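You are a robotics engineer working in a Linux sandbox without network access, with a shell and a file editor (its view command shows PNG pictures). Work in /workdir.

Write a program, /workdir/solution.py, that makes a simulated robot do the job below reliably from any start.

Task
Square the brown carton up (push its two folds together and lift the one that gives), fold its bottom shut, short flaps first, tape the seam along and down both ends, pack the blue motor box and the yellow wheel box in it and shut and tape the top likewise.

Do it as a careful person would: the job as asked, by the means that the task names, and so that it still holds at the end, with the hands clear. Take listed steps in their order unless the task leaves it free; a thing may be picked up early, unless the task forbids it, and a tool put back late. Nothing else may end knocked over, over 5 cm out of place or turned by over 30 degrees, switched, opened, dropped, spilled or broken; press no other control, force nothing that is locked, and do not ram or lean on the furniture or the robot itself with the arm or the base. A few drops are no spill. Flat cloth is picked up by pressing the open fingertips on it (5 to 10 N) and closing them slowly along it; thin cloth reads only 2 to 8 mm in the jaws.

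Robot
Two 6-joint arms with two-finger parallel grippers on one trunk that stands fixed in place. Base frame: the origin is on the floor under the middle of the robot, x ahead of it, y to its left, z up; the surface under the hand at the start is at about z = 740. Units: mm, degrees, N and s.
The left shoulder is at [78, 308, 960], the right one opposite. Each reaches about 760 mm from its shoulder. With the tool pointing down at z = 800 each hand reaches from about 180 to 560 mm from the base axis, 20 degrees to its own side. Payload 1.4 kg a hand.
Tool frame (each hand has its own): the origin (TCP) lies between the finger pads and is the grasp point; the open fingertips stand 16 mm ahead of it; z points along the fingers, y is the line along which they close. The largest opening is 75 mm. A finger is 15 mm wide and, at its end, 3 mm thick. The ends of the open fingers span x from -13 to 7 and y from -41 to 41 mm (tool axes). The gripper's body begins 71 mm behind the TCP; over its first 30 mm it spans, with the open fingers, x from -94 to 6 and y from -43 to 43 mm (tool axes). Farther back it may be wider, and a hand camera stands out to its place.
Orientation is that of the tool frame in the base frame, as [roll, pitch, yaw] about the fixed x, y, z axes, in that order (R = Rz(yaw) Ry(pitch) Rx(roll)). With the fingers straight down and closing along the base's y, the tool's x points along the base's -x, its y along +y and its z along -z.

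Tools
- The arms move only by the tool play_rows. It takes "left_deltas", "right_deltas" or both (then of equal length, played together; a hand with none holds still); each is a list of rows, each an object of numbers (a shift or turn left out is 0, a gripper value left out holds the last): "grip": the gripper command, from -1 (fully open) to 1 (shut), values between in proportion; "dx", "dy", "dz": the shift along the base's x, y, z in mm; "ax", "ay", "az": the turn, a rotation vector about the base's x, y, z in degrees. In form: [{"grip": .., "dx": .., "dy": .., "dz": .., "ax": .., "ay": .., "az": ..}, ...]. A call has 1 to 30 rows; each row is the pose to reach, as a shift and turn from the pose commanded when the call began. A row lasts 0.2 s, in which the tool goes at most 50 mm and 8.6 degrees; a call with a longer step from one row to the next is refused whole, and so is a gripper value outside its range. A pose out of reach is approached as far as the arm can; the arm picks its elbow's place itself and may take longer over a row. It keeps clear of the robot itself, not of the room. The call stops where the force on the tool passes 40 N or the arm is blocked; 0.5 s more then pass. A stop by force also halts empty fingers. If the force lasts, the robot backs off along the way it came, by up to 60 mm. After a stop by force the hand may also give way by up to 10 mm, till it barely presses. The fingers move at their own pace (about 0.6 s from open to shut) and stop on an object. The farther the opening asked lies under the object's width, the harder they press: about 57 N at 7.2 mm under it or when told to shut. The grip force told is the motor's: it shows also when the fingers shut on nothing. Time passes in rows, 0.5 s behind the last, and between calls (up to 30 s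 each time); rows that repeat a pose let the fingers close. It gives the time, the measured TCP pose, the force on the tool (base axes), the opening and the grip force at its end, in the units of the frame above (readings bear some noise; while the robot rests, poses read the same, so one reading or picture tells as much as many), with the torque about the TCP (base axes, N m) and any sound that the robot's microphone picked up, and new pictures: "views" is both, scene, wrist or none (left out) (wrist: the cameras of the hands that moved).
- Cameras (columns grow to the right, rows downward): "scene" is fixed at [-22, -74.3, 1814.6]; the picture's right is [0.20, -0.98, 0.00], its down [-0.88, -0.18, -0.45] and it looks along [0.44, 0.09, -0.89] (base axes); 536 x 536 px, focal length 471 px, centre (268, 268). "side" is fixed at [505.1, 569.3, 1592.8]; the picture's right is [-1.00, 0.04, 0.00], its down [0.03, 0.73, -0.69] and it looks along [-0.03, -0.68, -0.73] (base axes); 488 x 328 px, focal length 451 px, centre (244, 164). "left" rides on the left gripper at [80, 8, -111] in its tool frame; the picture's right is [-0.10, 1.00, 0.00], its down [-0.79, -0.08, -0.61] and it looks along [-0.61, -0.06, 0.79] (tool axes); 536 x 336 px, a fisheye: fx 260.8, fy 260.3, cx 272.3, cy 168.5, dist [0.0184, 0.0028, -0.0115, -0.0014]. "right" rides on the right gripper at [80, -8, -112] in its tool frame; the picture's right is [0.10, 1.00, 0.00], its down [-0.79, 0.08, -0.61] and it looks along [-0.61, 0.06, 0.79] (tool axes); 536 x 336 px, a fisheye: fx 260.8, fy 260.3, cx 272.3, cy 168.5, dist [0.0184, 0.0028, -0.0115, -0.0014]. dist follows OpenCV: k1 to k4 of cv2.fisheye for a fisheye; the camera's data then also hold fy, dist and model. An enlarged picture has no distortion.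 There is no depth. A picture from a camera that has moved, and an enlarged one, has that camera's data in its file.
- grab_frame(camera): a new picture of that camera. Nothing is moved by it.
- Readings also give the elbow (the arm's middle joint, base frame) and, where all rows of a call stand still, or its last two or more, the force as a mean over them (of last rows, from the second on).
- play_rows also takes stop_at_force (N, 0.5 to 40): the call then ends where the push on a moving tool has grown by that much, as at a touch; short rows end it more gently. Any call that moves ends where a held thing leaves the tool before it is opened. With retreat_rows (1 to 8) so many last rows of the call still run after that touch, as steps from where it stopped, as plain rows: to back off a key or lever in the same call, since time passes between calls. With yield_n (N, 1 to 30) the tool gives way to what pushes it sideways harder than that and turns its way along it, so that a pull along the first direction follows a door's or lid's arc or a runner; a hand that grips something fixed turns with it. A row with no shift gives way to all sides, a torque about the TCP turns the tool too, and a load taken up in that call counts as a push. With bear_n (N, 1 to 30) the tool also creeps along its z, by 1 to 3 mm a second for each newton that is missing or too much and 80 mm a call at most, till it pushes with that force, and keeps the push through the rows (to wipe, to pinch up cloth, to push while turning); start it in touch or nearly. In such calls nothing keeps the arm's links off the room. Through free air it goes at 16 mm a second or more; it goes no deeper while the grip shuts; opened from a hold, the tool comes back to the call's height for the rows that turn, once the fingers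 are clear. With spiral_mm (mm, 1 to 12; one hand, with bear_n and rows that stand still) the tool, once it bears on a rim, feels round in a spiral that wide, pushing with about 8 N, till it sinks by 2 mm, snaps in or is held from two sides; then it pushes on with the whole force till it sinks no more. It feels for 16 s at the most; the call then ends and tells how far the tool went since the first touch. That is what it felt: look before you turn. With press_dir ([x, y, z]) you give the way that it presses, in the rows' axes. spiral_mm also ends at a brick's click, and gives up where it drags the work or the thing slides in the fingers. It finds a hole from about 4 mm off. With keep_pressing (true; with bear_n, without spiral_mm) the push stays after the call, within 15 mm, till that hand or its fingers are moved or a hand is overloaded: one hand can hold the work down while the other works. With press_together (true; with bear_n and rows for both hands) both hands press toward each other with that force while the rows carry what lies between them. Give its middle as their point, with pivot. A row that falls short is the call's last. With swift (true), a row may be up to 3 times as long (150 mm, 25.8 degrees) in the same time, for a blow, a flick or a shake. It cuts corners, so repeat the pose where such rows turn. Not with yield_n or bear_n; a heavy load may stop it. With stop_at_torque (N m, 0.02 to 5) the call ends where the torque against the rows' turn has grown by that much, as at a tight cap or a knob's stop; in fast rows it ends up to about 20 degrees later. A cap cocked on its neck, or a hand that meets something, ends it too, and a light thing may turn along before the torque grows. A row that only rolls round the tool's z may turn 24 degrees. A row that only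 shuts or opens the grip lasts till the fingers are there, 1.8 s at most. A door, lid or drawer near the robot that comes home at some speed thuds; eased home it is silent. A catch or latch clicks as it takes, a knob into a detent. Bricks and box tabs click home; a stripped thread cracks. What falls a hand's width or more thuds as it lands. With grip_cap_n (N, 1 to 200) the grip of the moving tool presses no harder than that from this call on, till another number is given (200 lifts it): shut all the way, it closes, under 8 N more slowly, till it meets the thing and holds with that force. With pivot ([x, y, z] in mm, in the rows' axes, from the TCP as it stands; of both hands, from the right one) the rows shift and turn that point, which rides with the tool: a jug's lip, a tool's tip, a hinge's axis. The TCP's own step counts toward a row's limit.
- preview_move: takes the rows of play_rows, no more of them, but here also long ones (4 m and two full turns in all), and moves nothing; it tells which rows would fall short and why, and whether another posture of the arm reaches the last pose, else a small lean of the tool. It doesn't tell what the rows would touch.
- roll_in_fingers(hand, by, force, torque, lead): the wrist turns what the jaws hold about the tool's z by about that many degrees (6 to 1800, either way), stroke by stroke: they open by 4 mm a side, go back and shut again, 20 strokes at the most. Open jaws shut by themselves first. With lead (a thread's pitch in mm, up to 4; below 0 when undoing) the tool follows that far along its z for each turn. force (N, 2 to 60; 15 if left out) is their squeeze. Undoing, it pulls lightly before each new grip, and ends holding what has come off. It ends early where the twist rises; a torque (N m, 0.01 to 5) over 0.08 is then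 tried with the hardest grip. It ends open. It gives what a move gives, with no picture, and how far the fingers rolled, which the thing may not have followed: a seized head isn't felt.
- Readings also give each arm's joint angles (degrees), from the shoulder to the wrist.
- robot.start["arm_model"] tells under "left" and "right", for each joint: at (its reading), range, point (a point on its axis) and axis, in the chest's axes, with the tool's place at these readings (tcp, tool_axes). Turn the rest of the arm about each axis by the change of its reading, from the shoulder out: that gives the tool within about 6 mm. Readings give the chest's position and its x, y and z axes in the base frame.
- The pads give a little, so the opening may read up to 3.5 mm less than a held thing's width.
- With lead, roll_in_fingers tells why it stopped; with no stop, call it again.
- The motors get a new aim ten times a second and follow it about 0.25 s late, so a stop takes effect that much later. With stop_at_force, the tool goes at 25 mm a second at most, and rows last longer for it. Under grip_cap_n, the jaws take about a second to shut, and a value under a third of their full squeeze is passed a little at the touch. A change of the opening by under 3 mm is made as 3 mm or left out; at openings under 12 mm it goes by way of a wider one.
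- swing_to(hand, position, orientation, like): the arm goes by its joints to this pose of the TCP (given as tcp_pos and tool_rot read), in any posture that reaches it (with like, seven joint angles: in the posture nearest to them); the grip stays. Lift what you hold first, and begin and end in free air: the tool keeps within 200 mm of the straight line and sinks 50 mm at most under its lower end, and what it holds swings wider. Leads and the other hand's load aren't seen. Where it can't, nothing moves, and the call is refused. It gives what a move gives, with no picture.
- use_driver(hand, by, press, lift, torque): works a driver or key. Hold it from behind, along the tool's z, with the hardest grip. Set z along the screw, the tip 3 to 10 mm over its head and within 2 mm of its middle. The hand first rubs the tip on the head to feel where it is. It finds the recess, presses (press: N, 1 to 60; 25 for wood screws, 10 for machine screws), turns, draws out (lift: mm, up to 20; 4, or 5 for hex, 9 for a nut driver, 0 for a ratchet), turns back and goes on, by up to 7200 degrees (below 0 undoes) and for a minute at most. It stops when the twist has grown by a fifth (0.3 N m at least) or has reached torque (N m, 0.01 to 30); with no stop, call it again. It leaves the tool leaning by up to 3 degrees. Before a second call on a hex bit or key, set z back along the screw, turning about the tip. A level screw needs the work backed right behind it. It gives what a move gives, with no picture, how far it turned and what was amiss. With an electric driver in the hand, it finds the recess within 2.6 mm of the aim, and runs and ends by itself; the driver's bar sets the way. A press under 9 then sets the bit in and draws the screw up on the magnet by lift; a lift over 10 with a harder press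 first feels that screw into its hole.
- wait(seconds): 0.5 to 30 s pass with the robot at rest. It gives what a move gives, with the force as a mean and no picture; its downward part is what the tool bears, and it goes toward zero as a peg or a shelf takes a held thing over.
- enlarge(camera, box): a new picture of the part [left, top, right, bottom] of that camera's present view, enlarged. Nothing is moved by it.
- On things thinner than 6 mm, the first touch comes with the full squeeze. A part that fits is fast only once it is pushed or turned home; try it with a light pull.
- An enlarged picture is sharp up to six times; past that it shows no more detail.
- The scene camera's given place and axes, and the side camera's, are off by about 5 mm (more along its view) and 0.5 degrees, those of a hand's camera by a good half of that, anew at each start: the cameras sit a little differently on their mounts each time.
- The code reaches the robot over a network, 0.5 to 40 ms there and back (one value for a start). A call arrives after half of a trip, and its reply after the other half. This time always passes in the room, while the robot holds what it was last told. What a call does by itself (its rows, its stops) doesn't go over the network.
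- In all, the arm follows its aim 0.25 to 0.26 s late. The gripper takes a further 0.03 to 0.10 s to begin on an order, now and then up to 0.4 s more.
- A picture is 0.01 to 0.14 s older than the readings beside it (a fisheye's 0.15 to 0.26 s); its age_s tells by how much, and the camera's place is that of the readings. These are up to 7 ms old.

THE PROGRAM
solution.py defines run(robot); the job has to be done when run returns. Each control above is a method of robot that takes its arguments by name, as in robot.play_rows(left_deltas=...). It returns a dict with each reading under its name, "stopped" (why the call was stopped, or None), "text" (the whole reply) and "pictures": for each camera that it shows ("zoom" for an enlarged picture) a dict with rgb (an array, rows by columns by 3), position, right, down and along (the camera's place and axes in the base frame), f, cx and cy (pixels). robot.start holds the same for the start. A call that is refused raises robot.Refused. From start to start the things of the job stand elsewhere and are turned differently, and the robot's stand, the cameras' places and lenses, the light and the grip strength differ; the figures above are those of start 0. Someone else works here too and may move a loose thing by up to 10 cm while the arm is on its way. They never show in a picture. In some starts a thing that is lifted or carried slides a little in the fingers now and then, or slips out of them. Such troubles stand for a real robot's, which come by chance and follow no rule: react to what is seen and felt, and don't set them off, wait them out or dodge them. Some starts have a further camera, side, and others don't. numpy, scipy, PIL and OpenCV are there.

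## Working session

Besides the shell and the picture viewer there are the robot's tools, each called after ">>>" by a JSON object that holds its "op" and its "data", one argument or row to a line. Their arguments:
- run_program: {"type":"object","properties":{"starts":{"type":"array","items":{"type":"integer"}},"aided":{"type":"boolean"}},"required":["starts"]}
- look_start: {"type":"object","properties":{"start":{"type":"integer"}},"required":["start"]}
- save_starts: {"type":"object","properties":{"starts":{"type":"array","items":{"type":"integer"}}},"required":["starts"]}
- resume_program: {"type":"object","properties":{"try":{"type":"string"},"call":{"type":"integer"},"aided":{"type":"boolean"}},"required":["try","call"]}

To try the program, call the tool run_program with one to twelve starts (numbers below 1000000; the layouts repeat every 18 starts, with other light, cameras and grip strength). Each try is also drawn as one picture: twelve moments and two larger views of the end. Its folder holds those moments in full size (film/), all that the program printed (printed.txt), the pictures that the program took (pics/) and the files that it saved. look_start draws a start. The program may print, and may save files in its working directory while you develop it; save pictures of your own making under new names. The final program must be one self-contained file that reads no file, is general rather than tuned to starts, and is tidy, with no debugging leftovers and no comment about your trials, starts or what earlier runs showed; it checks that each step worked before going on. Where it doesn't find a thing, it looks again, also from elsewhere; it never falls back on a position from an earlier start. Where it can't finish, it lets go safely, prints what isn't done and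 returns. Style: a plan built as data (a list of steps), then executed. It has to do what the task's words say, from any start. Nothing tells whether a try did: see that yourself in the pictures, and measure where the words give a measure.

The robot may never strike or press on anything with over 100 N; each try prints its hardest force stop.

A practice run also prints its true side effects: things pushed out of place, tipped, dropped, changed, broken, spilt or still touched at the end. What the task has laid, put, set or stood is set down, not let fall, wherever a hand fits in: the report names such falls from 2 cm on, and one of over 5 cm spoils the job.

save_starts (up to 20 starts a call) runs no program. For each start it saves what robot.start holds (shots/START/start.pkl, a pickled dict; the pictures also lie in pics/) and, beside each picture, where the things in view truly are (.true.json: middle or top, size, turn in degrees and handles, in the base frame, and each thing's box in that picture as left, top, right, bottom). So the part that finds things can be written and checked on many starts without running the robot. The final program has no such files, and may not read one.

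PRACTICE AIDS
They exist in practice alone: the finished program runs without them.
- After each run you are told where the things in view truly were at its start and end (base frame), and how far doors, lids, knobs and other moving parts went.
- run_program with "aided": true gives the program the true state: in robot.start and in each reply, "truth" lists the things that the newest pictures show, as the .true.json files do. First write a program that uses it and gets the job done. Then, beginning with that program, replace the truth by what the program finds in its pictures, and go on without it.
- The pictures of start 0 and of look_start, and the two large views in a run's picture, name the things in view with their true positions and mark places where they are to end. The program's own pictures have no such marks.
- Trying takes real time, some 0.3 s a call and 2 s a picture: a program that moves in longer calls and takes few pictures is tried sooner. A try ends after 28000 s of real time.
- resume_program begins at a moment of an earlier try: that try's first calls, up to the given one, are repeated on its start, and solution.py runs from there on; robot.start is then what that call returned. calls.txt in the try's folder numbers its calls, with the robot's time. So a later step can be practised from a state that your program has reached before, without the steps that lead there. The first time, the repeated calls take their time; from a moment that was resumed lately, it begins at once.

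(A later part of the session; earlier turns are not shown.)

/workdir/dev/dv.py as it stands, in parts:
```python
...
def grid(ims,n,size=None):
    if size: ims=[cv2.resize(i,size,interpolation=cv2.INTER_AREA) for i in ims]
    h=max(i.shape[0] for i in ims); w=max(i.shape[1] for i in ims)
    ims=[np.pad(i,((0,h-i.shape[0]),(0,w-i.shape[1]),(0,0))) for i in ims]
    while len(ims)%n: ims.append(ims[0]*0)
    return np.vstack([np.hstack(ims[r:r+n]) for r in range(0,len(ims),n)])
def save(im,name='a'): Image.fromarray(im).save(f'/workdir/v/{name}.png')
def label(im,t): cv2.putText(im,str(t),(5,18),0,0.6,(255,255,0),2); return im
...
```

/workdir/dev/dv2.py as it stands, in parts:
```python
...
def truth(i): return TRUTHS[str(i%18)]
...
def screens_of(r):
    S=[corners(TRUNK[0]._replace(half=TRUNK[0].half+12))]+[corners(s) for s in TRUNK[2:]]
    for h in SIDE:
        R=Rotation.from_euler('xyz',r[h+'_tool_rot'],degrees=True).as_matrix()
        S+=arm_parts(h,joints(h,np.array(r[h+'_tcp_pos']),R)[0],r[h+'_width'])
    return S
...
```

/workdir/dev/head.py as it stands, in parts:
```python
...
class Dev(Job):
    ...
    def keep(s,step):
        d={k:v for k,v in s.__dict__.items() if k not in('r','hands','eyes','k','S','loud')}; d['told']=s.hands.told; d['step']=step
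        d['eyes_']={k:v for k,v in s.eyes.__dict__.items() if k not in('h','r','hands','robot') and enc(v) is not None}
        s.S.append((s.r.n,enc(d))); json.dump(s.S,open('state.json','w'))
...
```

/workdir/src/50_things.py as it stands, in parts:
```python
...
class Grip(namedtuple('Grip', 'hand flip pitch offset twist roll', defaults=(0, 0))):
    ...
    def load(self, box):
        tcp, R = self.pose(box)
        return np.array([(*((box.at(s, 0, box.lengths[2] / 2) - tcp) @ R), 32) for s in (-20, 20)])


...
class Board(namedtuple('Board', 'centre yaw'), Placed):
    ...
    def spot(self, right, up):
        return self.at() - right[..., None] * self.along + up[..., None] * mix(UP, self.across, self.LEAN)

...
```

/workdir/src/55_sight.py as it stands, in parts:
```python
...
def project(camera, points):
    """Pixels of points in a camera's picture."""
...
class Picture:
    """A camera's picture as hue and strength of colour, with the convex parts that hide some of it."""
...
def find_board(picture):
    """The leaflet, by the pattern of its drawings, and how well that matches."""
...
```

```bash
cd /workdir; cat src/70_job*; cat dev/head.py
```

```text
# ---------------------------------------------------------------------------------------------- job

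REST = {'left': vec(-6, -4, 106, 78, 90, -6), 'right': vec(-38, 0, 104, 76, 90, -38)}


class Body:
    """Knows where the things are, and moves the arms among them."""

    def __init__(self, robot):
        self.hands = Hands(robot)
        self.eyes = Eyes(self.hands)
        self.bench = self.carton = self.gun = None
        self.boxes = {}
        self.load = {hand: () for hand in SIDE}

    def room(self, *without):
        things = [self.bench, self.gun, *self.boxes.values()]
        return TRUNK + [solid for thing in things if thing is not None and not any(thing is w for w in without)
                        for solid in thing.bulk()]

    def travel(self, goals, least=-3):
        """Brings the hands through free air to their joint angles, one after the other."""
        hands = self.hands
        goals = {hand: q for hand, q in goals.items() if np.abs(q - hands.q(hand)).max() > 0.3}
        room = self.room() + (self.carton.bulk() if self.carton else [])
        options = []
        for order in (list(goals), list(goals)[::-1]):
            q = {hand: hands.q(hand) for hand in SIDE}
            legs = []
            for hand in order:
                other = arm_solids(OTHER[hand], q[OTHER[hand]], hands.width(OTHER[hand]))
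                legs.append((hand, *route(hand, q[hand], goals[hand], room + other, hands.width(hand), self.load[hand])))
                q[hand] = goals[hand]
            options.append((min((clear for _, _, clear in legs), default=99), legs))
            if options[-1][0] > 12 or len(goals) < 2:
                break
        clear, legs = max(options, key=lambda option: option[0])
        if clear < 8: self.log('route', round(clear))  #dev
        if clear < least:
            raise Trouble('no free way for the arm')
        for hand, path, _ in legs:
            hands.follow({hand: path[2::2]}, pace=35)

    def withdraw(self, hands=SIDE):
        self.travel({hand: REST[hand] for hand in hands}, least=-60)

    def start(self, strokes, width=None):
        """Sets the jaws and goes to the first station of the strokes."""
        self.log('margins', {hand[0]: (round(s.margin), round(s.cost)) for hand, s in strokes.items()})  #dev
        if min(stroke.margin for stroke in strokes.values()) < -3:
            raise Trouble('the hands cannot reach there')
        if width is not None:
            self.hands.jaws(strokes, width)
        self.travel({hand: stroke.q[0] for hand, stroke in strokes.items()})

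    def play(self, strokes, first, last=None, pace=10, rest=0):
        self.hands.follow({hand: stroke.q[first:last] for hand, stroke in strokes.items()}, pace, rest)

    def inspect(self):
        """Looks at the carton with both arms out of the way."""
        self.withdraw()
        self.carton = self.eyes.carton(self.carton)
        return self.carton

    def approach(self, plan, width):
        """Goes to the start of the strokes that plan gives, and makes sure that the carton is still there."""
        for _ in range(3):
            strokes = plan()
            self.start(strokes, width)
            if self.eyes.unmoved(self.carton):
                return strokes
            self.inspect()
        raise Trouble('the carton does not stay where it is')


class Job(Body):
    # ---- getting ready

    def survey(self):
        self.bench, self.carton, self.boxes, self.gun = self.eyes.survey()
        self.withdraw()
        self.gun_home = self.gun
        self.work, self.tape_yaw = work_place(TRUNK + self.bench.bulk(), self.bench)
        upright = Carton(self.work, square_yaw(self.work), 'top')
        self.packings = {name: packing_grips(TRUNK + self.bench.bulk(), upright, box, k == 0)
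                         for k, (name, box) in enumerate(self.boxes.items())}
        staying = [box for name, box in self.boxes.items() if self.packable(name)]
        self.opening = opening_place(self.room(*self.boxes.values()), self.bench, self.work, self.carton, staying)
        self.log('W', self.work[:2], round(self.tape_yaw), 'O', self.opening.centre[:2], round(self.opening.yaw))  #dev

    def needed(self):
        """The patches of table that the work still takes."""
        patches = [block(self.work + UP * TABLE, yaw, 440, 185, 300) for yaw in (0, 45, 90, 135)]
        if isinstance(self.carton, Sleeve):
            parked = gun_place(self.room(self.gun, *self.boxes.values()), self.bench, self.work, self.gun)
            patches += [elbow_room(self.opening)] + [solid for pose in between(self.carton, self.opening)
                                                     + between(self.gun, parked) for solid in pose.bulk()]
        return patches

    def packable(self, name):
        box = self.boxes[name]
        return best_packing(self.room(box), box, self.packings[name]) is not None

    def clear_boxes(self):
        """Moves the boxes, nearest first, till each is out of the way and can be packed from where it is."""
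        needed = self.needed()
        for name in sorted(self.boxes, key=lambda name: radius('right', self.boxes[name].centre)):
            for hops in range(5):
                if self.packable(name) and not in_the_way(self.boxes[name], needed):
                    break
                if hops == 4:
                    raise Trouble(f'found no good place for the {name}')
                self.hop(name, needed)

    def hop(self, name, needed):
        def plan(box):
            packers = {grip.hand for grip, _ in self.packings[name]}
            return best_hop(self.room(box) + self.carton.bulk(), self.bench, box, needed, packers)

        _, grip, goal = self.take_box(name, plan)
        self.log('hop', name, tuple(grip), goal.centre[:2], round(goal.yaw))  #dev
        lay = {grip.hand: grasp_stroke(self.room(), goal, grip)}
        self.travel({grip.hand: lay[grip.hand].q[-1]})
        self.hands.follow({grip.hand: lay[grip.hand].q[3:1:-1]}, 8, rest=1)
        self.let_go(grip.hand, WIDEST)
        self.hands.follow({grip.hand: lay[grip.hand].q[1::-1]}, 15)
        self.boxes[name] = self.eyes.box(name, goal, grip.hand)
        self.withdraw([grip.hand])

    def take_box(self, name, plan):
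        """Picks a box up by the plan that is made for it; its second part is the hold."""
        chosen = None
        for _ in range(4):
            box = self.boxes[name]
            chosen = chosen or plan(box)
            if chosen is None:
                raise Trouble(f'the {name} is out of reach')
            grip = chosen[1]
            self.withdraw([OTHER[grip.hand]])
            self.start({grip.hand: grasp_stroke(self.room(box), box, grip)}, WIDEST)
            self.boxes[name] = seen = self.eyes.box(name, box, grip.hand)
            if size(seen.centre - box.centre) < 25 and abs(seen.yaw - box.yaw) < 12:
                break
            chosen = None
        else:
            raise Trouble(f'the {name} does not stay where it is')
        grasp = {grip.hand: grasp_stroke(self.room(seen), seen, grip)}
        self.play(grasp, 0, 3, rest=1)
        self.hands.jaws([grip.hand], 0, grip_cap_n=25)
        self.play(grasp, 3)
        self.st('lifted', [grip.hand])  #dev
        if abs(self.hands.width(grip.hand) - seen.lengths[1]) > 12:
            raise Trouble(f'the {name} is not in the hand')
        del self.boxes[name]
        self.load[grip.hand] = grip.load(seen)
        return chosen

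    def let_go(self, hand, width):
        self.hands.jaws([hand], width)
        self.load[hand] = ()

    # ---- from the flat carton to a standing one

    def slide(self):
        """Slides the flat carton to where both hands reach its folds."""
        hands = self.hands
        for _ in range(5):
            flat = self.inspect()
            if size(flat.centre - self.opening.centre) < 22 and abs(flat.yaw - self.opening.yaw) < 4:
                return
            strokes = self.approach(lambda: slide_strokes(self.room(), self.carton, self.opening), 0)
            self.play(strokes, 1, 2)
            last = len(next(iter(strokes.values())).q) - 2
            trims = {hand: 0 * UP for hand in strokes}
            for k in [2, *range(2, last + 1), last, last]:
                hands.follow({hand: moved(hand, s.q[k], trims[hand]) for hand, s in strokes.items()}, 8, rest=2)
                for hand, s in strokes.items():
                    behind = (s.at[k] - hands.place(hand, s.point)) * FLAT
                    trims[hand] = trims[hand] + 0.7 * behind + 0.7 * (hands.lag(hand)[2] - 4.5) * UP
                self.st('slide', strokes)  #dev
            hands.send({hand: [hands.pose(hand)] * 2 for hand in strokes})
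            self.play(strokes, -1)
            self.carton = self.opening
        raise Trouble('the flat carton does not slide')

    def square_up(self, height=10.5, force=22):
        """Pushes the two folds together, lifts the right one and carries it over till the carton stays square."""
        hands = self.hands
        hands.jaws(['left'], 0)
        hands.jaws(['right'], WIDEST)
        strokes = self.approach(lambda: {'left': anvil_stroke(self.room(), self.carton, force),
                                         'right': raise_stroke(self.room(), self.carton, force)}, None)
        anvil, lift = strokes['left'], strokes['right']
        self.play(strokes, 1, 3, pace=6, rest=2)
        self.st('table')  #dev
        along = self.carton.along
        wanted = hands.place('right', PAD_EDGE)[2] + height
        trim = 0 * UP
        for _ in range(16):
            hands.follow({'right': moved('right', lift.q[3], trim)}, 6, rest=2)
            tip = hands.place('right', PAD_EDGE)
            if -dot(hands.lag('right'), along) > 10:
                break
            trim = trim + 5 * along + 0.8 * (wanted - tip[2]) * UP
        else:
            raise Trouble('the finger missed the fold')
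        self.log('h %.1f after %d' % (tip[2] - wanted + height, _))  #dev
        trim = along * dot(tip - lift.at[4], along) + UP * (wanted - TABLE - 11)
        lift = lift._replace(q=moved('right', lift.q, trim))
        hands.follow({'left': anvil.q[3:7], 'right': lift.q[4:8]}, 6, rest=2)
        self.log('span', round(dot(hands.place('left', anvil.point) - hands.place('right', PAD_EDGE), along), 1)); self.st('push'); self.peek()  #dev
        hands.follow({'left': anvil.q[7], 'right': lift.q[8]}, 8)
        relief = 0.0
        for k, (angle, _, _) in enumerate(RAISING[1:], 9):
            spoke = mix(-along, UP, angle)
            hands.follow({'right': moved('right', lift.q[k], relief * UP)}, 8, rest=1)
            relief += max(dot(hands.lag('right'), spoke) - 4, 0)
            print('   %d:%.0f' % (angle, relief), end='')  #dev
            if angle == 102:
                self.play({'left': anvil}, 8)
        self.carton = self.carton._replace(angle=135)
        self.st('over'); self.peek()  #dev
        hands.wait(10)
        hands.follow({'right': moved('right', lift.q[-3:], relief * UP)}, 12)
        self.carton = self.carton._replace(angle=92)
        if abs(self.inspect().angle - 92) > 15:
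            raise Trouble('the carton did not stay square')

    def swing(self, pins, lifted):
        """Pinches the carton between two finger tips and carries it along the pins, the first of which it
        reaches with the tips apart."""
        strokes = self.approach(lambda: swing_strokes(self.room(), pins()), 0)
        self.play(strokes, 1, 4, pace=6, rest=2)
        self.play(strokes, 4, 6, pace=6, rest=8)
        self.st('hanging'); self.peek()  #dev
        self.play(strokes, 6, -2, pace=6, rest=2)
        self.play(strokes, -2)
        self.carton = lifted

    def stand_up(self):
        """Held off its middle, the lying carton swings round so that its bottom end is up."""
        goal = Carton(self.work, square_yaw(self.work), 'bottom')

        def pins():
            lying = self.carton
            pin = (lying.corner(1, 0) + lying.corner(-1, 1)) / 2 - 35 * lying.across
            return pin_path(pin, lying.yaw, 954, goal.at(0, 0, 171), goal.yaw, 4)

        self.swing(pins, goal)
        self.inspect()

    def turn_over(self):
        """Held under its middle, the standing carton swings right round."""
        self.turn_to(square_yaw(self.work))
        goal = Carton(self.work, square_yaw(self.work), 'top')
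        self.swing(lambda: pin_path(self.carton.at(0, -15, 96), self.carton.yaw, 900, goal.at(0, 10, 95), goal.yaw, 5), goal)
        self.inspect()

    def turn_to(self, yaw):
        for _ in range(3):
            if abs(self.carton.yaw - yaw) < 4:
                return
            self.play(self.approach(lambda: couple_strokes(self.room(), self.carton, yaw), 0), 1)
            self.carton = self.carton._replace(yaw=yaw)
            self.inspect()
        raise Trouble('the carton does not turn')

    # ---- flaps and tape

    def fold_short(self):
        strokes = self.approach(lambda: short_strokes(self.room(), self.carton), 40)
        self.play(strokes, 1, len(SHORT_FOLD), pace=8)
        self.st('short'); self.peek()  #dev
        self.hands.wait(10)
        self.play(strokes, len(SHORT_FOLD), pace=15)
        self.carton = self.carton._replace(short=75)
        self.inspect()

    def fold_long(self):
        self.turn_to(self.tape_yaw)
        folded = len(LONG_FOLD)
        if self.carton.end == 'bottom':
            strokes = self.approach(lambda: {hand: long_stroke(self.room(), self.carton, hand) for hand in SIDE}, 0)
            self.play(strokes, 1, folded - 1, pace=8)
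        else:
            self.hands.jaws(['left'], 50)
            self.hands.jaws(['right'], 0)
            strokes = self.approach(lambda: {'left': hold_stroke(self.room(), self.carton),
                                             'right': long_stroke(self.room(), self.carton, 'right', 80)}, None)
            hold = strokes['left'].q
            self.hands.follow({'left': hold[1:4]}, 8)
            self.hands.follow({'left': hold[4:], 'right': strokes['right'].q[1:folded]}, 6)
            self.st('right long'); self.peek()  #dev
            self.hands.follow({'left': hold[2::-1]}, 15)
            strokes['left'] = long_stroke(self.room(), self.carton, 'left', 60)
            self.start({'left': strokes['left']}, 0)
            self.play({'left': strokes['left']}, 1, folded - 1, pace=6)
        self.st('long'); self.peek()  #dev
        self.hands.wait(10)
        self.play(strokes, folded, pace=15)
        self.carton = self.carton._replace(short=90, long=53)
        self.inspect()

    def look_at_gun(self, plan, width):
        """Goes to the start of the stroke that plan gives for the gun, and plans it anew for what the hand sees."""
        for _ in range(3):
            self.start({'right': plan()}, width)
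            before, self.gun = self.gun, self.eyes.gun(self.gun)
            if size(self.gun.centre - before.centre) < 25 and abs(self.gun.yaw - before.yaw) < 10:
                return {'right': plan()}
        raise Trouble('the tape gun does not stay where it is')

    def drag_gun(self, goal):
        drag = self.look_at_gun(lambda: drag_stroke(self.room(self.gun), self.gun, goal), 50)
        self.play(drag, 0, 3, pace=8, rest=1)
        self.hands.jaws(['right'], 0, grip_cap_n=200)
        self.st('boss', ['right'])  #dev
        self.play(drag, 3, -1, pace=8, rest=1)
        self.hands.jaws(['right'], 50)
        self.play(drag, -1, pace=15)
        self.gun = self.eyes.gun(goal)

    def take_gun(self):
        if gun_stroke(self.room(self.gun), self.gun, False).margin < 8:
            self.drag_gun(gun_place(self.room(self.gun), self.bench, self.work, self.gun))
        self.play(self.look_at_gun(lambda: gun_stroke(self.room(self.gun), self.gun, False), 45), 0, rest=1)
        self.hands.jaws(['right'], 0, grip_cap_n=200)
        self.gun_rest, self.gun, self.load['right'] = self.gun, None, GUN_LOAD
        self.hands.follow({'right': gun_stroke(self.room(), self.gun_rest, True).q[1::-1]}, 12)
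        self.st('gun', ['right'])  #dev

    def lay_gun_down(self):
        held, free = (gun_stroke(self.room(), self.gun_rest, held).q for held in (True, False))
        self.travel({'right': held[0]}, least=-60)
        self.hands.follow({'right': [held[1], held[2], free[2]]}, 8, rest=1)
        self.let_go('right', 45)
        self.hands.follow({'right': free[1::-1]}, 15)
        self.gun = self.eyes.gun(self.gun_rest)

    def tape(self):
        """The left hand holds the long flaps down while the right one draws the gun over the seam."""
        hands = self.hands
        self.take_gun()
        shut = self.carton._replace(long=90)
        straddle, beside = ({'left': stroke} for stroke in steady_strokes(self.room(), shut))
        self.start(straddle, WIDEST)
        self.play(straddle, 1, 4, pace=8)
        self.carton = shut
        self.st('steady'); self.peek()  #dev
        tape = {'right': tape_stroke(self.room(), shut)}
        self.start(tape)
        self.play(tape, 1, 4, pace=6, rest=2)
        self.st('far wall'); self.peek()  #dev
        self.play(tape, 4, len(TAPE_FAR), pace=6)
        self.st('lid'); self.peek()  #dev
        self.play(straddle, 4)
        hands.jaws(['left'], 0)
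        self.play(beside, 0, 3)
        self.st('beside'); self.peek()  #dev
        self.play(tape, len(TAPE_FAR), -len(TAPE_CUT), pace=6)
        self.st('near wall'); self.peek()  #dev
        self.play(tape, -len(TAPE_CUT), pace=6)
        self.st('cut'); self.peek()  #dev
        self.play(beside, 3)
        self.withdraw(['left'])
        self.lay_gun_down()
        self.inspect()

    def pack(self, name):
        first = len(self.boxes) == len(BOXES)

        def plan(box):
            room = self.room(box)
            return best_packing(room + self.carton.bulk(), box, packing_grips(room, self.carton, box, first))

        width = self.boxes[name].lengths[1]
        _, grip, _, stroke = self.take_box(name, plan)
        self.log('pack', name, tuple(grip))  #dev
        pack = {grip.hand: stroke}
        self.start(pack)
        self.play(pack, 1, 6)
        self.st('down', [grip.hand])  #dev
        self.let_go(grip.hand, width + 10)
        if first:
            self.play(pack, 6, 7)
            self.hands.jaws([grip.hand], 0)
        self.play(pack, 6 + first)
        self.inspect()

    def return_gun(self):
        self.drag_gun(self.gun_home)
        self.withdraw()


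PLAN = [
    ('find the things', Job.survey),
    ('clear the work place', Job.clear_boxes),
    ('bring the flat carton within reach', Job.slide),
    ('square the carton up', Job.square_up),
    ('stand it with its bottom up', Job.stand_up),
    ('fold the short bottom flaps', Job.fold_short),
    ('fold the long bottom flaps', Job.fold_long),
    ('tape the bottom', Job.tape),
    ('turn the carton over', Job.turn_over),
    ('pack the blue motor box', Job.pack, 'blue motor box'),
    ('pack the yellow wheel box', Job.pack, 'yellow wheel box'),
    ('fold the short top flaps', Job.fold_short),
    ('fold the long top flaps', Job.fold_long),
    ('tape the top', Job.tape),
    ('put the tape gun back', Job.return_gun),
]


# ===== dev =====
import json,traceback,time as _t
from PIL import Image
np.set_printoptions(precision=0,suppress=True,linewidth=170)
def enc(x):
    if isinstance(x,tuple) and hasattr(x,'_fields'): return {'NT':type(x).__name__,'v':[enc(v) for v in x]}
    if isinstance(x,np.ndarray): return {'A':x.tolist()}
    if isinstance(x,dict): return {'D':[[k,enc(v)] for k,v in x.items()]}
    if isinstance(x,tuple): return {'T':[enc(v) for v in x]}
    if isinstance(x,list): return [enc(v) for v in x]
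    if isinstance(x,np.generic): return x.item()
    if x is None or isinstance(x,(int,float,str,bool)): return x
    return None
def dec(x):
    if isinstance(x,list): return [dec(v) for v in x]
    if not isinstance(x,dict): return x
    if 'NT' in x: return globals()[x['NT']](*dec(x['v']))
    if 'A' in x: return np.array(x['A'])
    if 'D' in x: return {k:dec(v) for k,v in x['D']}
    return tuple(dec(x['T']))
class Count:
    def __init__(s,r): s.r=r; s.n=BASE; s.start=r.start; s.Refused=getattr(r,'Refused',Exception); s.T={}; s.all={}; s.tr(r.start)
    def tr(s,r):
        if r.get('pictures') and r.get('truth') is not None:
            s.T={t['name']:t for t in r['truth']}; s.all.update(s.T)
            with open('truth.jsonl','a') as f: f.write(json.dumps([s.n,list(r['pictures']),r['truth'],{h:[r.get(h+k) for k in('_tcp_pos','_tool_rot','_width')] for h in SIDE}])+'\n')
    def __getattr__(s,k):
        f=getattr(s.r,k)
        def g(**kw):
            s.n+=1; r=f(**kw); s.tr(r); return r
        return g
def true_carton(T,prior):
    P=lambda n:vec(*T['brown carton'+n]['centre'])
    ang=[T[k]['now'] for k in('brown carton left wall','brown carton right wall') if k in T] or [180-T[k]['now'] for k in ('brown carton back wall',) if k in T]
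    if not ang: return None
    ang=ang[0]; ins=T.get('brown carton inside')
    y=(T.get('brown carton') or ins or {'yaw':prior.yaw})['yaw']; yaw=prior.yaw+wrap(y-prior.yaw,180); a=heading(yaw)
    if isinstance(prior,Sleeve):
        for n,off in (('',0),(' left wall',-120+85*cos(ang)),(' back wall',170*cos(ang)),(' right wall',120+85*cos(ang))):
            if 'brown carton'+n in T: return Sleeve(P(n)*FLAT+a*off,yaw,ang)
    pairs=[(P(u)+P(v))/2 for u,v in(('',' back wall'),(' left wall',' right wall')) if 'brown carton'+u in T and 'brown carton'+v in T]
    c=pairs[0]*FLAT if pairs else vec(*ins['top'][:2],0)
    f=lambda ns:np.mean([T[k]['now'] for k in (f'brown carton {n} {prior.end} flap' for n in ns) if k in T] or [-1])
    return Carton(c,yaw,prior.end,f(('left','right')),f(('front','back')))
class TruthEyes:
    def __init__(s,hands): s.h=hands; s.r=hands.robot
    def survey(s):
        s.r.grab_frame(camera='scene')
        p=np.array(s.r.start['right_tcp_pos']+s.r.start['left_tcp_pos']); L=min(LAYOUTS,key=lambda l:size(vec(*l[0])-p))
        return tuple(dec(L[1])[k] for k in (0,1,3,2))
    def carton(s,prior):
        s.r.grab_frame(camera='scene'); c=true_carton(s.r.T,prior)
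        print(f'  [{s.r.n}] saw',tuple(np.round(v) if not isinstance(v,str) else v for v in c)[0][:2],[round(float(v)) for v in c[1:] if not isinstance(v,str)],angles(s.r.T)); return c
    def unmoved(s,prior):
        s.r.grab_frame(camera='scene'); c=true_carton(s.r.T,prior)
        ok=c is None or size(c.centre-prior.centre)<10 and abs(c.yaw-prior.yaw)<4
        if not ok: print('  MOVED',c)
        return ok
    def box(s,name,prior,hand):
        s.r.grab_frame(camera=hand); t=s.r.T.get(name)
        if not t: print('  box unseen'); return prior
        b=prior._replace(centre=vec(*t['centre'][:2],0),yaw=prior.yaw+wrap(t['yaw']-prior.yaw,180))
        if size(b.centre-prior.centre)>8 or abs(b.yaw-prior.yaw)>5 or t['tilt']: print('  box off',b.centre-prior.centre,round(b.yaw-prior.yaw),t['tilt'])
        return b
    def gun(s,prior):
        s.r.grab_frame(camera='right'); t=s.r.T.get('red tape gun')
        if not t: print('  gun unseen'); return prior
        g=Gun(vec(*t['centre'][:2],0),prior.yaw+wrap(t['yaw']-prior.yaw))
        if size(g.centre-prior.centre)>8 or abs(g.yaw-prior.yaw)>5 or t['tilt']: print('  gun off',g.centre-prior.centre,round(g.yaw-prior.yaw),t['tilt'])
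        return g
if TRUTH: Eyes=TruthEyes
def angles(T):
    g=lambda *ns:'/'.join('%d'%T[k]['now'] if k in T else '-' for k in('brown carton '+n for n in ns))
    return f"w {g('left wall','right wall')} B {g('left bottom flap','right bottom flap','front bottom flap','back bottom flap')} T {g('left top flap','right top flap','front top flap','back top flap')}"
class Dev(Job):
    def __init__(s,robot):
        s.r=Count(robot); super().__init__(s.r); s.k=0; s.S=[]; s.loud=True
        if STATE:
            d=dec(STATE); s.hands.told=d.pop('told'); s.eyes.__dict__.update(d.pop('eyes_',{})); s.__dict__.update(d)
    def keep(s,step):
        d={k:v for k,v in s.__dict__.items() if k not in('r','hands','eyes','k','S','loud')}; d['told']=s.hands.told; d['step']=step
        d['eyes_']={k:v for k,v in s.eyes.__dict__.items() if k not in('h','r','hands','robot') and enc(v) is not None}
        s.S.append((s.r.n,enc(d))); json.dump(s.S,open('state.json','w'))
    def log(s,*a):
        if a[0]!='margins' or s.loud or min(m for m,c in a[1].values())<0: print('  ',*a)
    def st(s,tag,hs=SIDE):
        if not s.loud: return
        o=f'  [{s.r.n}] {tag}'
        for h in hs:
            p,R=s.hands.pose(h); c=s.hands.told[h]
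            o+=f" |{h[0]} p{p} e{p-c[0]} F{np.array(s.hands.read[h+'_contact_force'])} w{s.hands.width(h):.0f}"
        print(o,s.hands.heard)
    def peek(s,sz=500,cams=('scene',)):
        if not s.loud or s.carton is None: return
        at=s.carton.centre+UP*840
        for cam in cams:
            c=CAMS.get(cam) or s.r.start['pictures'].get(cam)
            if not c: continue
            d=at-c['position']; z=d@c['along']; px=np.array([c['cx']+c['f']*(d@c['right'])/z,c['cy']+c['f']*(d@c['down'])/z])
            H,W=c.get('hw') or c['rgb'].shape[:2]; hs=min(sz/2*c['f']/z,H/2-1); px=np.clip(px,[hs,hs],[W-hs,H-hs])
            p=s.r.enlarge(camera=cam,box=[int(px[0]-hs),int(px[1]-hs),int(px[0]+hs),int(px[1]+hs)])['pictures']['zoom']
            s.k+=1; Image.fromarray(p['rgb']).save(f'x{s.k:02d}_{cam[:2]}.png')
        c=true_carton(s.r.T,s.carton)
        if c is not None: print(f'     x{s.k}',c.centre[:2],round(c.yaw),angles(s.r.T),s.r.T.get('brown carton',{}).get('tilt',''))
    def steps(s,last,loud=()):
        for k in range(getattr(s,'step',0),last):
            title,f,*a=PLAN[k]; s.keep(k); s.loud=k in loud; print(f'[{s.r.n}] {k} {title}')
            try: getattr(s,f.__name__)(*a)
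            except Trouble as e: print('TROUBLE',e,traceback.format_exc().split('\n')[-8:-2:2]); s.loud=True; s.st('now'); s.peek(); return
        s.keep(last); print(f'[{s.r.n}] end')
```

```bash
cd /workdir; cat > /tmp/a.py <<'E'
exec(open('dev/dv2.py').read())
K=pickle.load(open('runs/063_start14/keep.pkl','rb'))
print([(k[0],k[1],k[2]['rgb'].shape) for k in K][:8],len(K))
print({k:v for k,v in K[6][2].items() if k!='rgb'}); print(K[6][3])
ims=[K[i][2]['rgb'] for i in (3,4,5,7,9,11,19,21,23)]
grid(ims,3,536)
E
python3 /tmp/a.py; grep -n "def grid" -A14 dev/dv.py; grep -n "def save" -A4 dev/dv.py
```

```text
[('scene', 'first', (536, 536, 3)), ('left', 'first', (336, 536, 3)), ('right', 'first', (336, 536, 3)), ('scene', 'clear', (536, 536, 3)), ('scene', 'zoom', (536, 536, 3)), ('left', 'cal', (336, 536, 3)), ('left', 'cal', (336, 536, 3)), ('left', 'cal', (336, 536, 3))] 33
{'position': array([382.2, 179.7, 952. ]), 'right': array([ 0.5, -0.2,  0.8]), 'down': array([-0.7,  0.5,  0.5]), 'along': array([-0.5, -0.8,  0.1]), 'f': 260.8, 'cx': 272.3, 'cy': 168.5, 'fy': 260.3, 'dist': array([ 0.,  0., -0., -0.]), 'model': 'fisheye', 'age_s': 0.198}
{'stopped': None, 't': 19.1, 'left_tcp_pos': [314.5, 61.5, 967.8], 'left_tool_rot': [104.3, 34.5, 8.9], 'left_contact_force': [1.5, -1.8, -0.8], 'left_torque': [0.03, 0.02, 0.01], 'left_width': 75.0, 'left_gripper_force': 0.0, 'left_joint angles': [20.6, -11.2, 0.0, 153.0, -21.9, 24.2, -82.3], 'left_elbow': [30.9, 311.1, 1219.1], 'right_tcp_pos': [232.5, -470.4, 1080.7], 'right_tool_rot': [-166.0, 17.2, -177.9], 'right_contact_force': [-0.2, -0.8, 0.4], 'right_torque': [-0.01, 0.02, -0.04], 'right_width': 75.0, 'right_gripper_force': 0.0, 'right_joint angles': [-38.3, -15.0, 0.0, 95.1, 77.9, 89.9, -38.2], 'right_elbow': [21.9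, -269.9, 1214.9], 'chest position': [-0.0, -0.2, 959.9], 'chest axes': [[1.0, 0.0, 0.0], [0.0, 1.0, 0.0], [0.0, 0.0, 1.0]], 'arm_model': {'left': {'at': [-18.17, 5.93, 0.0, 102.74, 71.5, 90.52, -18.07], 'range': [[-148.0, 173.0], [-88.0, 118.0], [0.0, 0.0], [2.0, 175.0], [-88.0, 88.0], [2.0, 178.0], [-118.0, 118.0]], 'point': [[60.0, 300.0, -40.9], [79.0, 306.2, 0.0], [79.0, 306.2, 0.0], [104.9, 314.7, 262.6], [343.7, 393.1, 241.0], [381.0, 405.4, 166.9], [343.3, 393.3, 131.7]], 'axis': [[0.0, 0.0, -1.0], [-0.3118, 0.9501, 0.0], [0.0, 0.0, 0.0], [-0.3118, 0.9501, 0.0], [-0.3118, 0.9501, 0.0], [0.9501, 0.3118, -0.003], [0.0057, -0.0076, 1.0]], 'slides': [False, False, False, False, False, False, False], 'tcp': [298.5, 394.2, 0.9], 'tool_axes': [[-1.0, -0.0017, 0.0057], [-0.0017, 1.0, 0.0076], [-0.0057, 0.0076, -1.0]]}, 'right': {'at': [5.84, 14.35, 0.0, 92.29, 73.14, 89.83, 5.72], 'range': [[-148.0, 173.0], [-88.0, 118.0], [0.0, 0.0], [2.0, 175.0], [-88.0, 88.0], [2.0, 178.0], [-118.0, 118.0]], 'point': [[60.0, -300.0, -40.9], [79.9, -297.9, 0.0], [79.9, -297.9, 0.0], [145.0, -291.3, 255.8], [395.6, -265.7, 243.1], [435.2, -261.7, 169.3], [396.0, -265.5, 133.8]], 'axis': [[0.0, 0.0, 1.0], [-0.1017, 0.9948, 0.0], [0.0, 0.0, 0.0], [-0.1017, 0.9948, 0.0], [-0.1017, 0.9948, 0.0], [-0.9948, -0.1017, -0.0039], [0.0036, 0.0034, -1.0]], 'slides': [False, False, False, False, False, False, False], 'tcp': [352.5, -265.2, 2.7], 'tool_axes': [[-1.0, -0.0019, -0.0036], [-0.002, 1.0, 0.0034], [0.0036, 0.0034, -1.0]]}}, 'left_mean force': [1.53, -1.24, -0.67], 'right_mean force': [0.37, 0.08, 0.33], "right joints allow a turn about the tool's z of": [170.0, -80.0], "left joints allow a turn about the tool's z of": [30.0, -210.0]}
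17:def grid(ims,n,size=None):
18-    if size: ims=[cv2.resize(i,size,interpolation=cv2.INTER_AREA) for i in ims]
19-    h=max(i.shape[0] for i in ims); w=max(i.shape[1] for i in ims)
20-    ims=[np.pad(i,((0,h-i.shape[0]),(0,w-i.shape[1]),(0,0))) for i in ims]
21-    while len(ims)%n: ims.append(ims[0]*0)
22-    return np.vstack([np.hstack(ims[r:r+n]) for r in range(0,len(ims),n)])
23-def save(im,name='a'): Image.fromarray(im).save(f'/workdir/v/{name}.png')
24-def label(im,t): cv2.putText(im,str(t),(5,18),0,0.6,(255,255,0),2); return im
25-def topview(p,z,x0=-200,x1=1000,y0=-800,y1=800,s=3.0):
26-    X,Y=np.meshgrid(np.arange(x1,x0,-s),np.arange(y1,y0,-s),indexing='ij')
27-    im=sample(p,np.stack([X,Y,X*0+z],-1)).copy()
28-    for x in range(int(np.ceil(x0/100))*100,x1+1,100):
29-        for y in range(int(np.ceil(y0/100))*100,y1+1,100):
30-            cv2.circle(im,(int((y1-y)/s),int((x1-x)/s)),2 if (x==0 or y==0) else 1,(255,0,0) if (x==0 or y==0) else (0,255,255),-1)
31-    return im
23:def save(im,name='a'): Image.fromarray(im).save(f'/workdir/v/{name}.png')
24-def label(im,t): cv2.putText(im,str(t),(5,18),0,0.6,(255,255,0),2); return im
25-def topview(p,z,x0=-200,x1=1000,y0=-800,y1=800,s=3.0):
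26-    X,Y=np.meshgrid(np.arange(x1,x0,-s),np.arange(y1,y0,-s),indexing='ij')
27-    im=sample(p,np.stack([X,Y,X*0+z],-1)).copy()Traceback (most recent call last):
  File "/tmp/a.py", line 6, in <module>
    grid(ims,3,536)
    ~~~~^^^^^^^^^^^
  File "<string>", line 16, in grid
cv2.error: OpenCV(4.12.0) :-1: error: (-5:Bad argument) in function 'resize'
> Overload resolution failed:
>  - Can't parse 'dsize'. Input argument doesn't provide sequence protocol
>  - Can't parse 'dsize'. Input argument doesn't provide sequence protocol
```

```bash
cd /workdir; cat > /tmp/a.py <<'E'
exec(open('dev/dv2.py').read())
K=pickle.load(open('runs/063_start14/keep.pkl','rb'))
a=grid([K[i][2]['rgb'] for i in (3,4)]+[np.zeros((536,536,3),np.uint8)],3)
b=grid([K[i][2]['rgb'].copy() for i in (5,7,9,11,13,15,19,21,23)],3)
save(np.vstack([a,b]))
E
python3 /tmp/a.py
```

```text
(no output)
```

View /workdir/v/a.png

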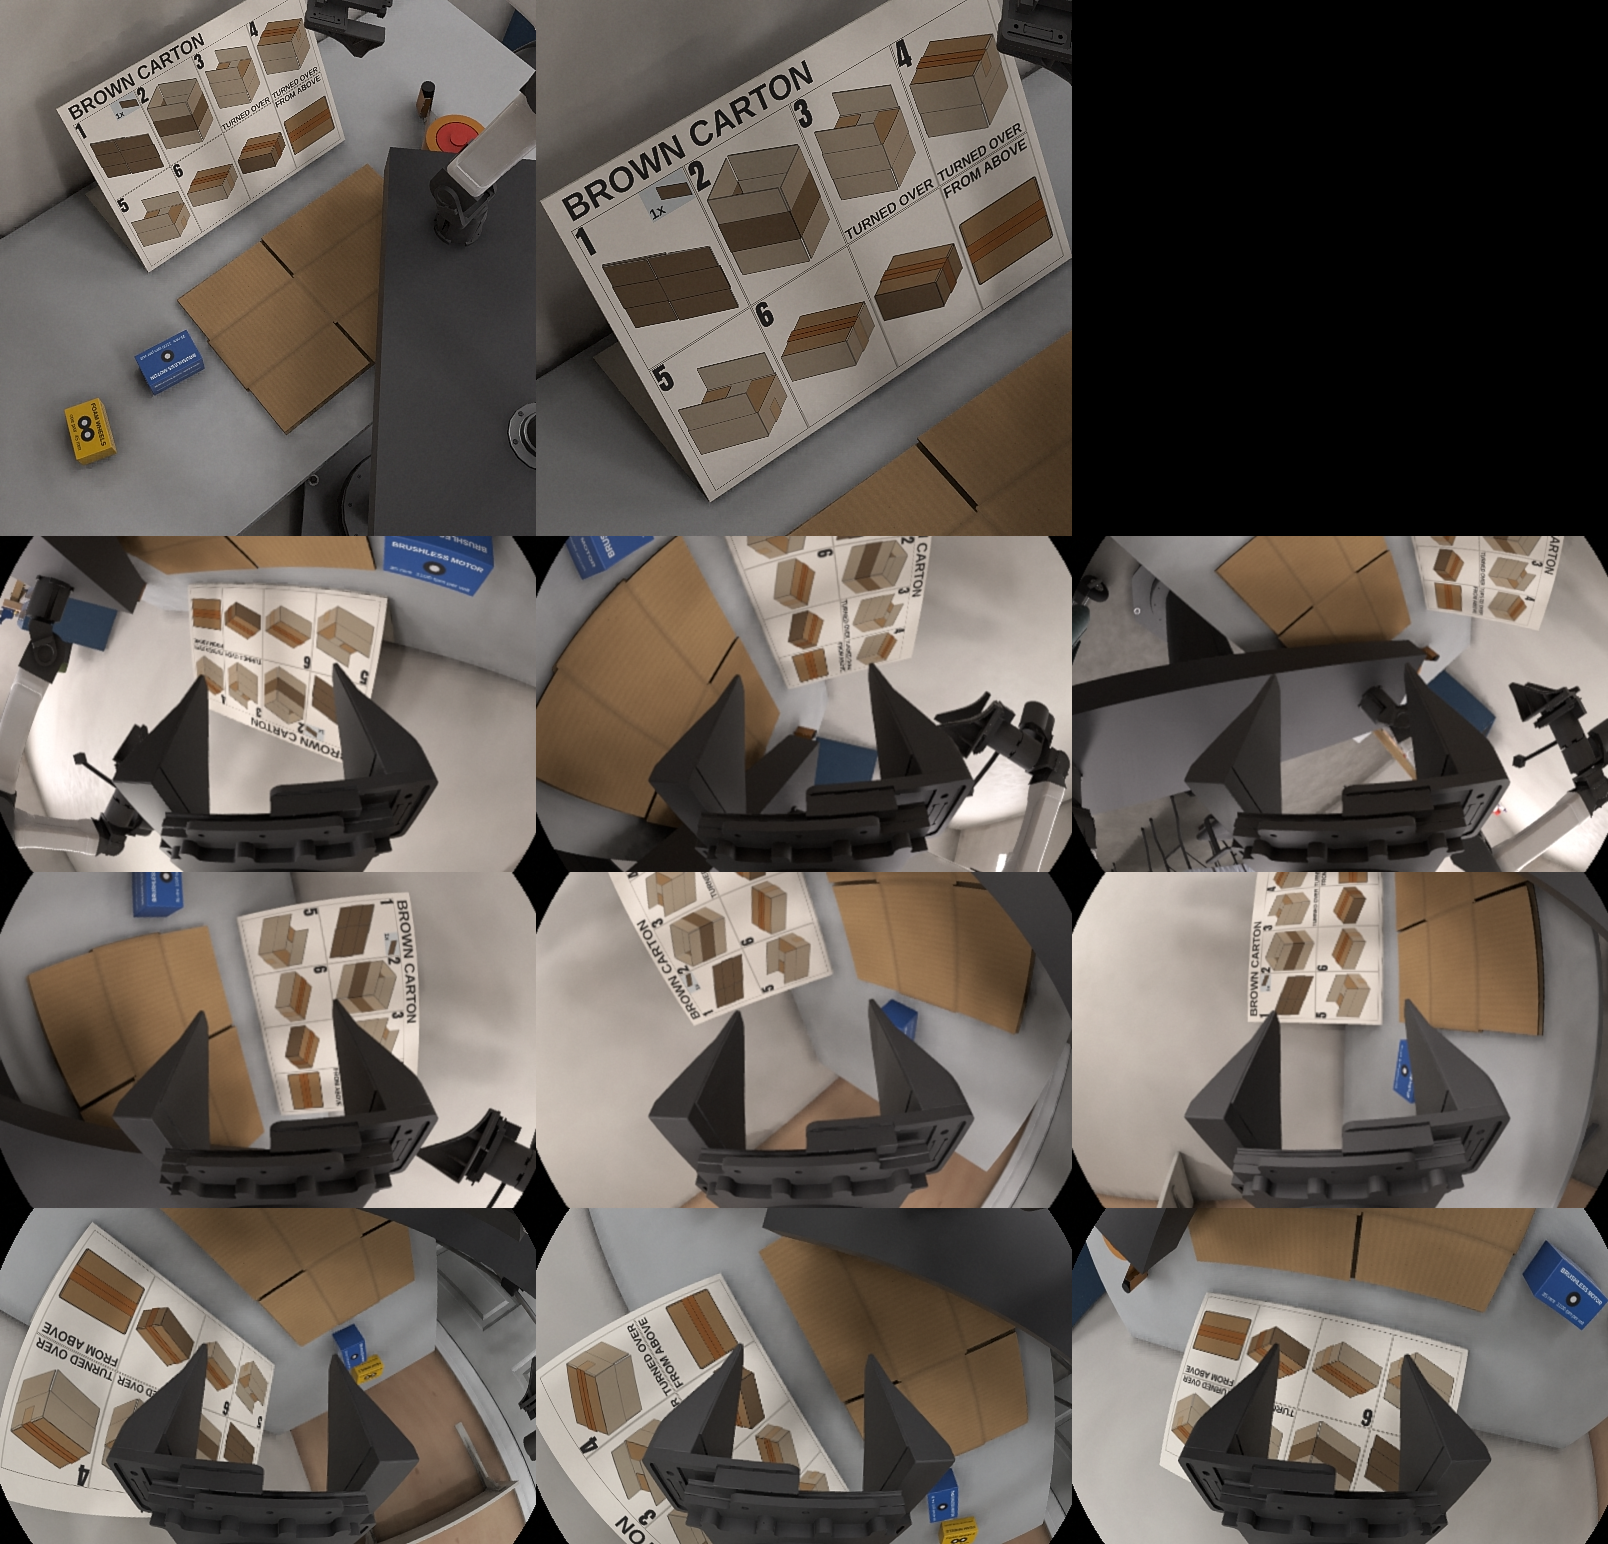

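```bash
cd /workdir; cat > dev/cal1.py <<'E'
exec(open('/workdir/dev/dv2.py').read())
STEP=1.0
GX,GY=np.meshgrid(np.arange(-270,270,STEP),np.arange(350,-50,-STEP))
def load(i,run='063'):
    K=pickle.load(open(f'/workdir/runs/{run}_start{i}/keep.pkl','rb'))
    return [(cam,tag,Picture(p,screens_of(r)),r,told) for cam,tag,p,r,told in K]
def sheet(pic,cam,board):
    px=project(cam,board.spot(GX,GY)).astype(np.float32)
    g=cv2.remap(cv2.cvtColor(pic.camera['rgb'],cv2.COLOR_RGB2GRAY),px[...,0],px[...,1],cv2.INTER_CUBIC)
    free=cv2.remap(pic.layers[...,3],px[...,0],px[...,1],cv2.INTER_LINEAR)>0.99
    return g,free
E
cat > /tmp/a.py <<'E'
exec(open('dev/cal1.py').read())
ims=[]
for i in (14,4,15,0,1,7,10,12):
    K=load(i); board,q=find_board(K[3][2]); g,f=sheet(K[4][2],K[4][2].camera,board)
    ims.append(label(np.dstack([g,g,g*f]).copy(),i)); print(i,board,truth(i).get('leaflet'),K[4][2].camera['f'])
save(grid(ims,3))
E
python3 /tmp/a.py
```

```text
14 Board(centre=array([ 382.2, -380.6,    0. ]), yaw=np.float64(45.42983836065733)) {'name': 'leaflet', 'centre': [445.0, -445.0, 873.0], 'size': [420.0, 193.0, 265.0], 'yaw': -135.0, 'tilt': 0, 'foot_top_z': [740.0, 1005.0], 'box': [-24, 163, 88, 355]} 1302.7
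4 Board(centre=array([496.9, -87.3,   0. ]), yaw=np.float64(92.87026192579651)) {'name': 'leaflet', 'centre': [595.0, -90.0, 873.0], 'size': [420.0, 193.0, 265.0], 'yaw': -88.0, 'tilt': 0, 'foot_top_z': [740.0, 1005.0], 'box': [29, 175, 238, 356]} 1228.4
15 Board(centre=array([ 578.6, -343.3,    0. ]), yaw=np.float64(44.84671382954418)) {'name': 'leaflet', 'centre': [621.0, -409.0, 873.0], 'size': [420.0, 193.0, 265.0], 'yaw': -135.0, 'tilt': 0, 'foot_top_z': [740.0, 1005.0], 'box': [-23, 181, 115, 350]} 1320.5
0 Board(centre=array([ 592.9, -299.3,    0. ]), yaw=np.float64(48.57571799983746)) {'name': 'leaflet', 'centre': [669.0, -372.0, 873.0], 'size': [420.0, 193.0, 265.0], 'yaw': -132.0, 'tilt': 0, 'foot_top_z': [740.0, 1005.0], 'box': [-23, 184, 115, 358]} 1148.4
1 Board(centre=array([ 599.5, -398.1,    0. ]), yaw=np.float64(45.784013987236925)) {'name': 'leaflet', 'centre': [668.0, -462.0, 873.0], 'size': [420.0, 193.0, 265.0], 'yaw': -135.0, 'tilt': 0, 'foot_top_z': [740.0, 1005.0], 'box': [-23, 177, 95, 354]} 1249.0
7 Board(centre=array([642.6,  -5.8,   0. ]), yaw=np.float64(92.88840451537466)) None 1116.3
10 Board(centre=array([ 401.2, -335.8,    0. ]), yaw=np.float64(44.96020776601223)) {'name': 'leaflet', 'centre': [480.0, -409.0, 873.0], 'size': [420.0, 193.0, 265.0], 'yaw': -135.0, 'tilt': 0, 'foot_top_z': [740.0, 1005.0], 'box': [-20, 74, 163, 360]} 1298.3
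12 Board(centre=array([ 410.6, -346.6,    0. ]), yaw=np.float64(45.207825818678415)) {'name': 'leaflet', 'centre': [480.0, -409.0, 873.0], 'size': [420.0, 193.0, 265.0], 'yaw': -135.0, 'tilt': 0, 'foot_top_z': [740.0, 1005.0], 'box': [-21, 95, 166, 355]} 1331.9
```

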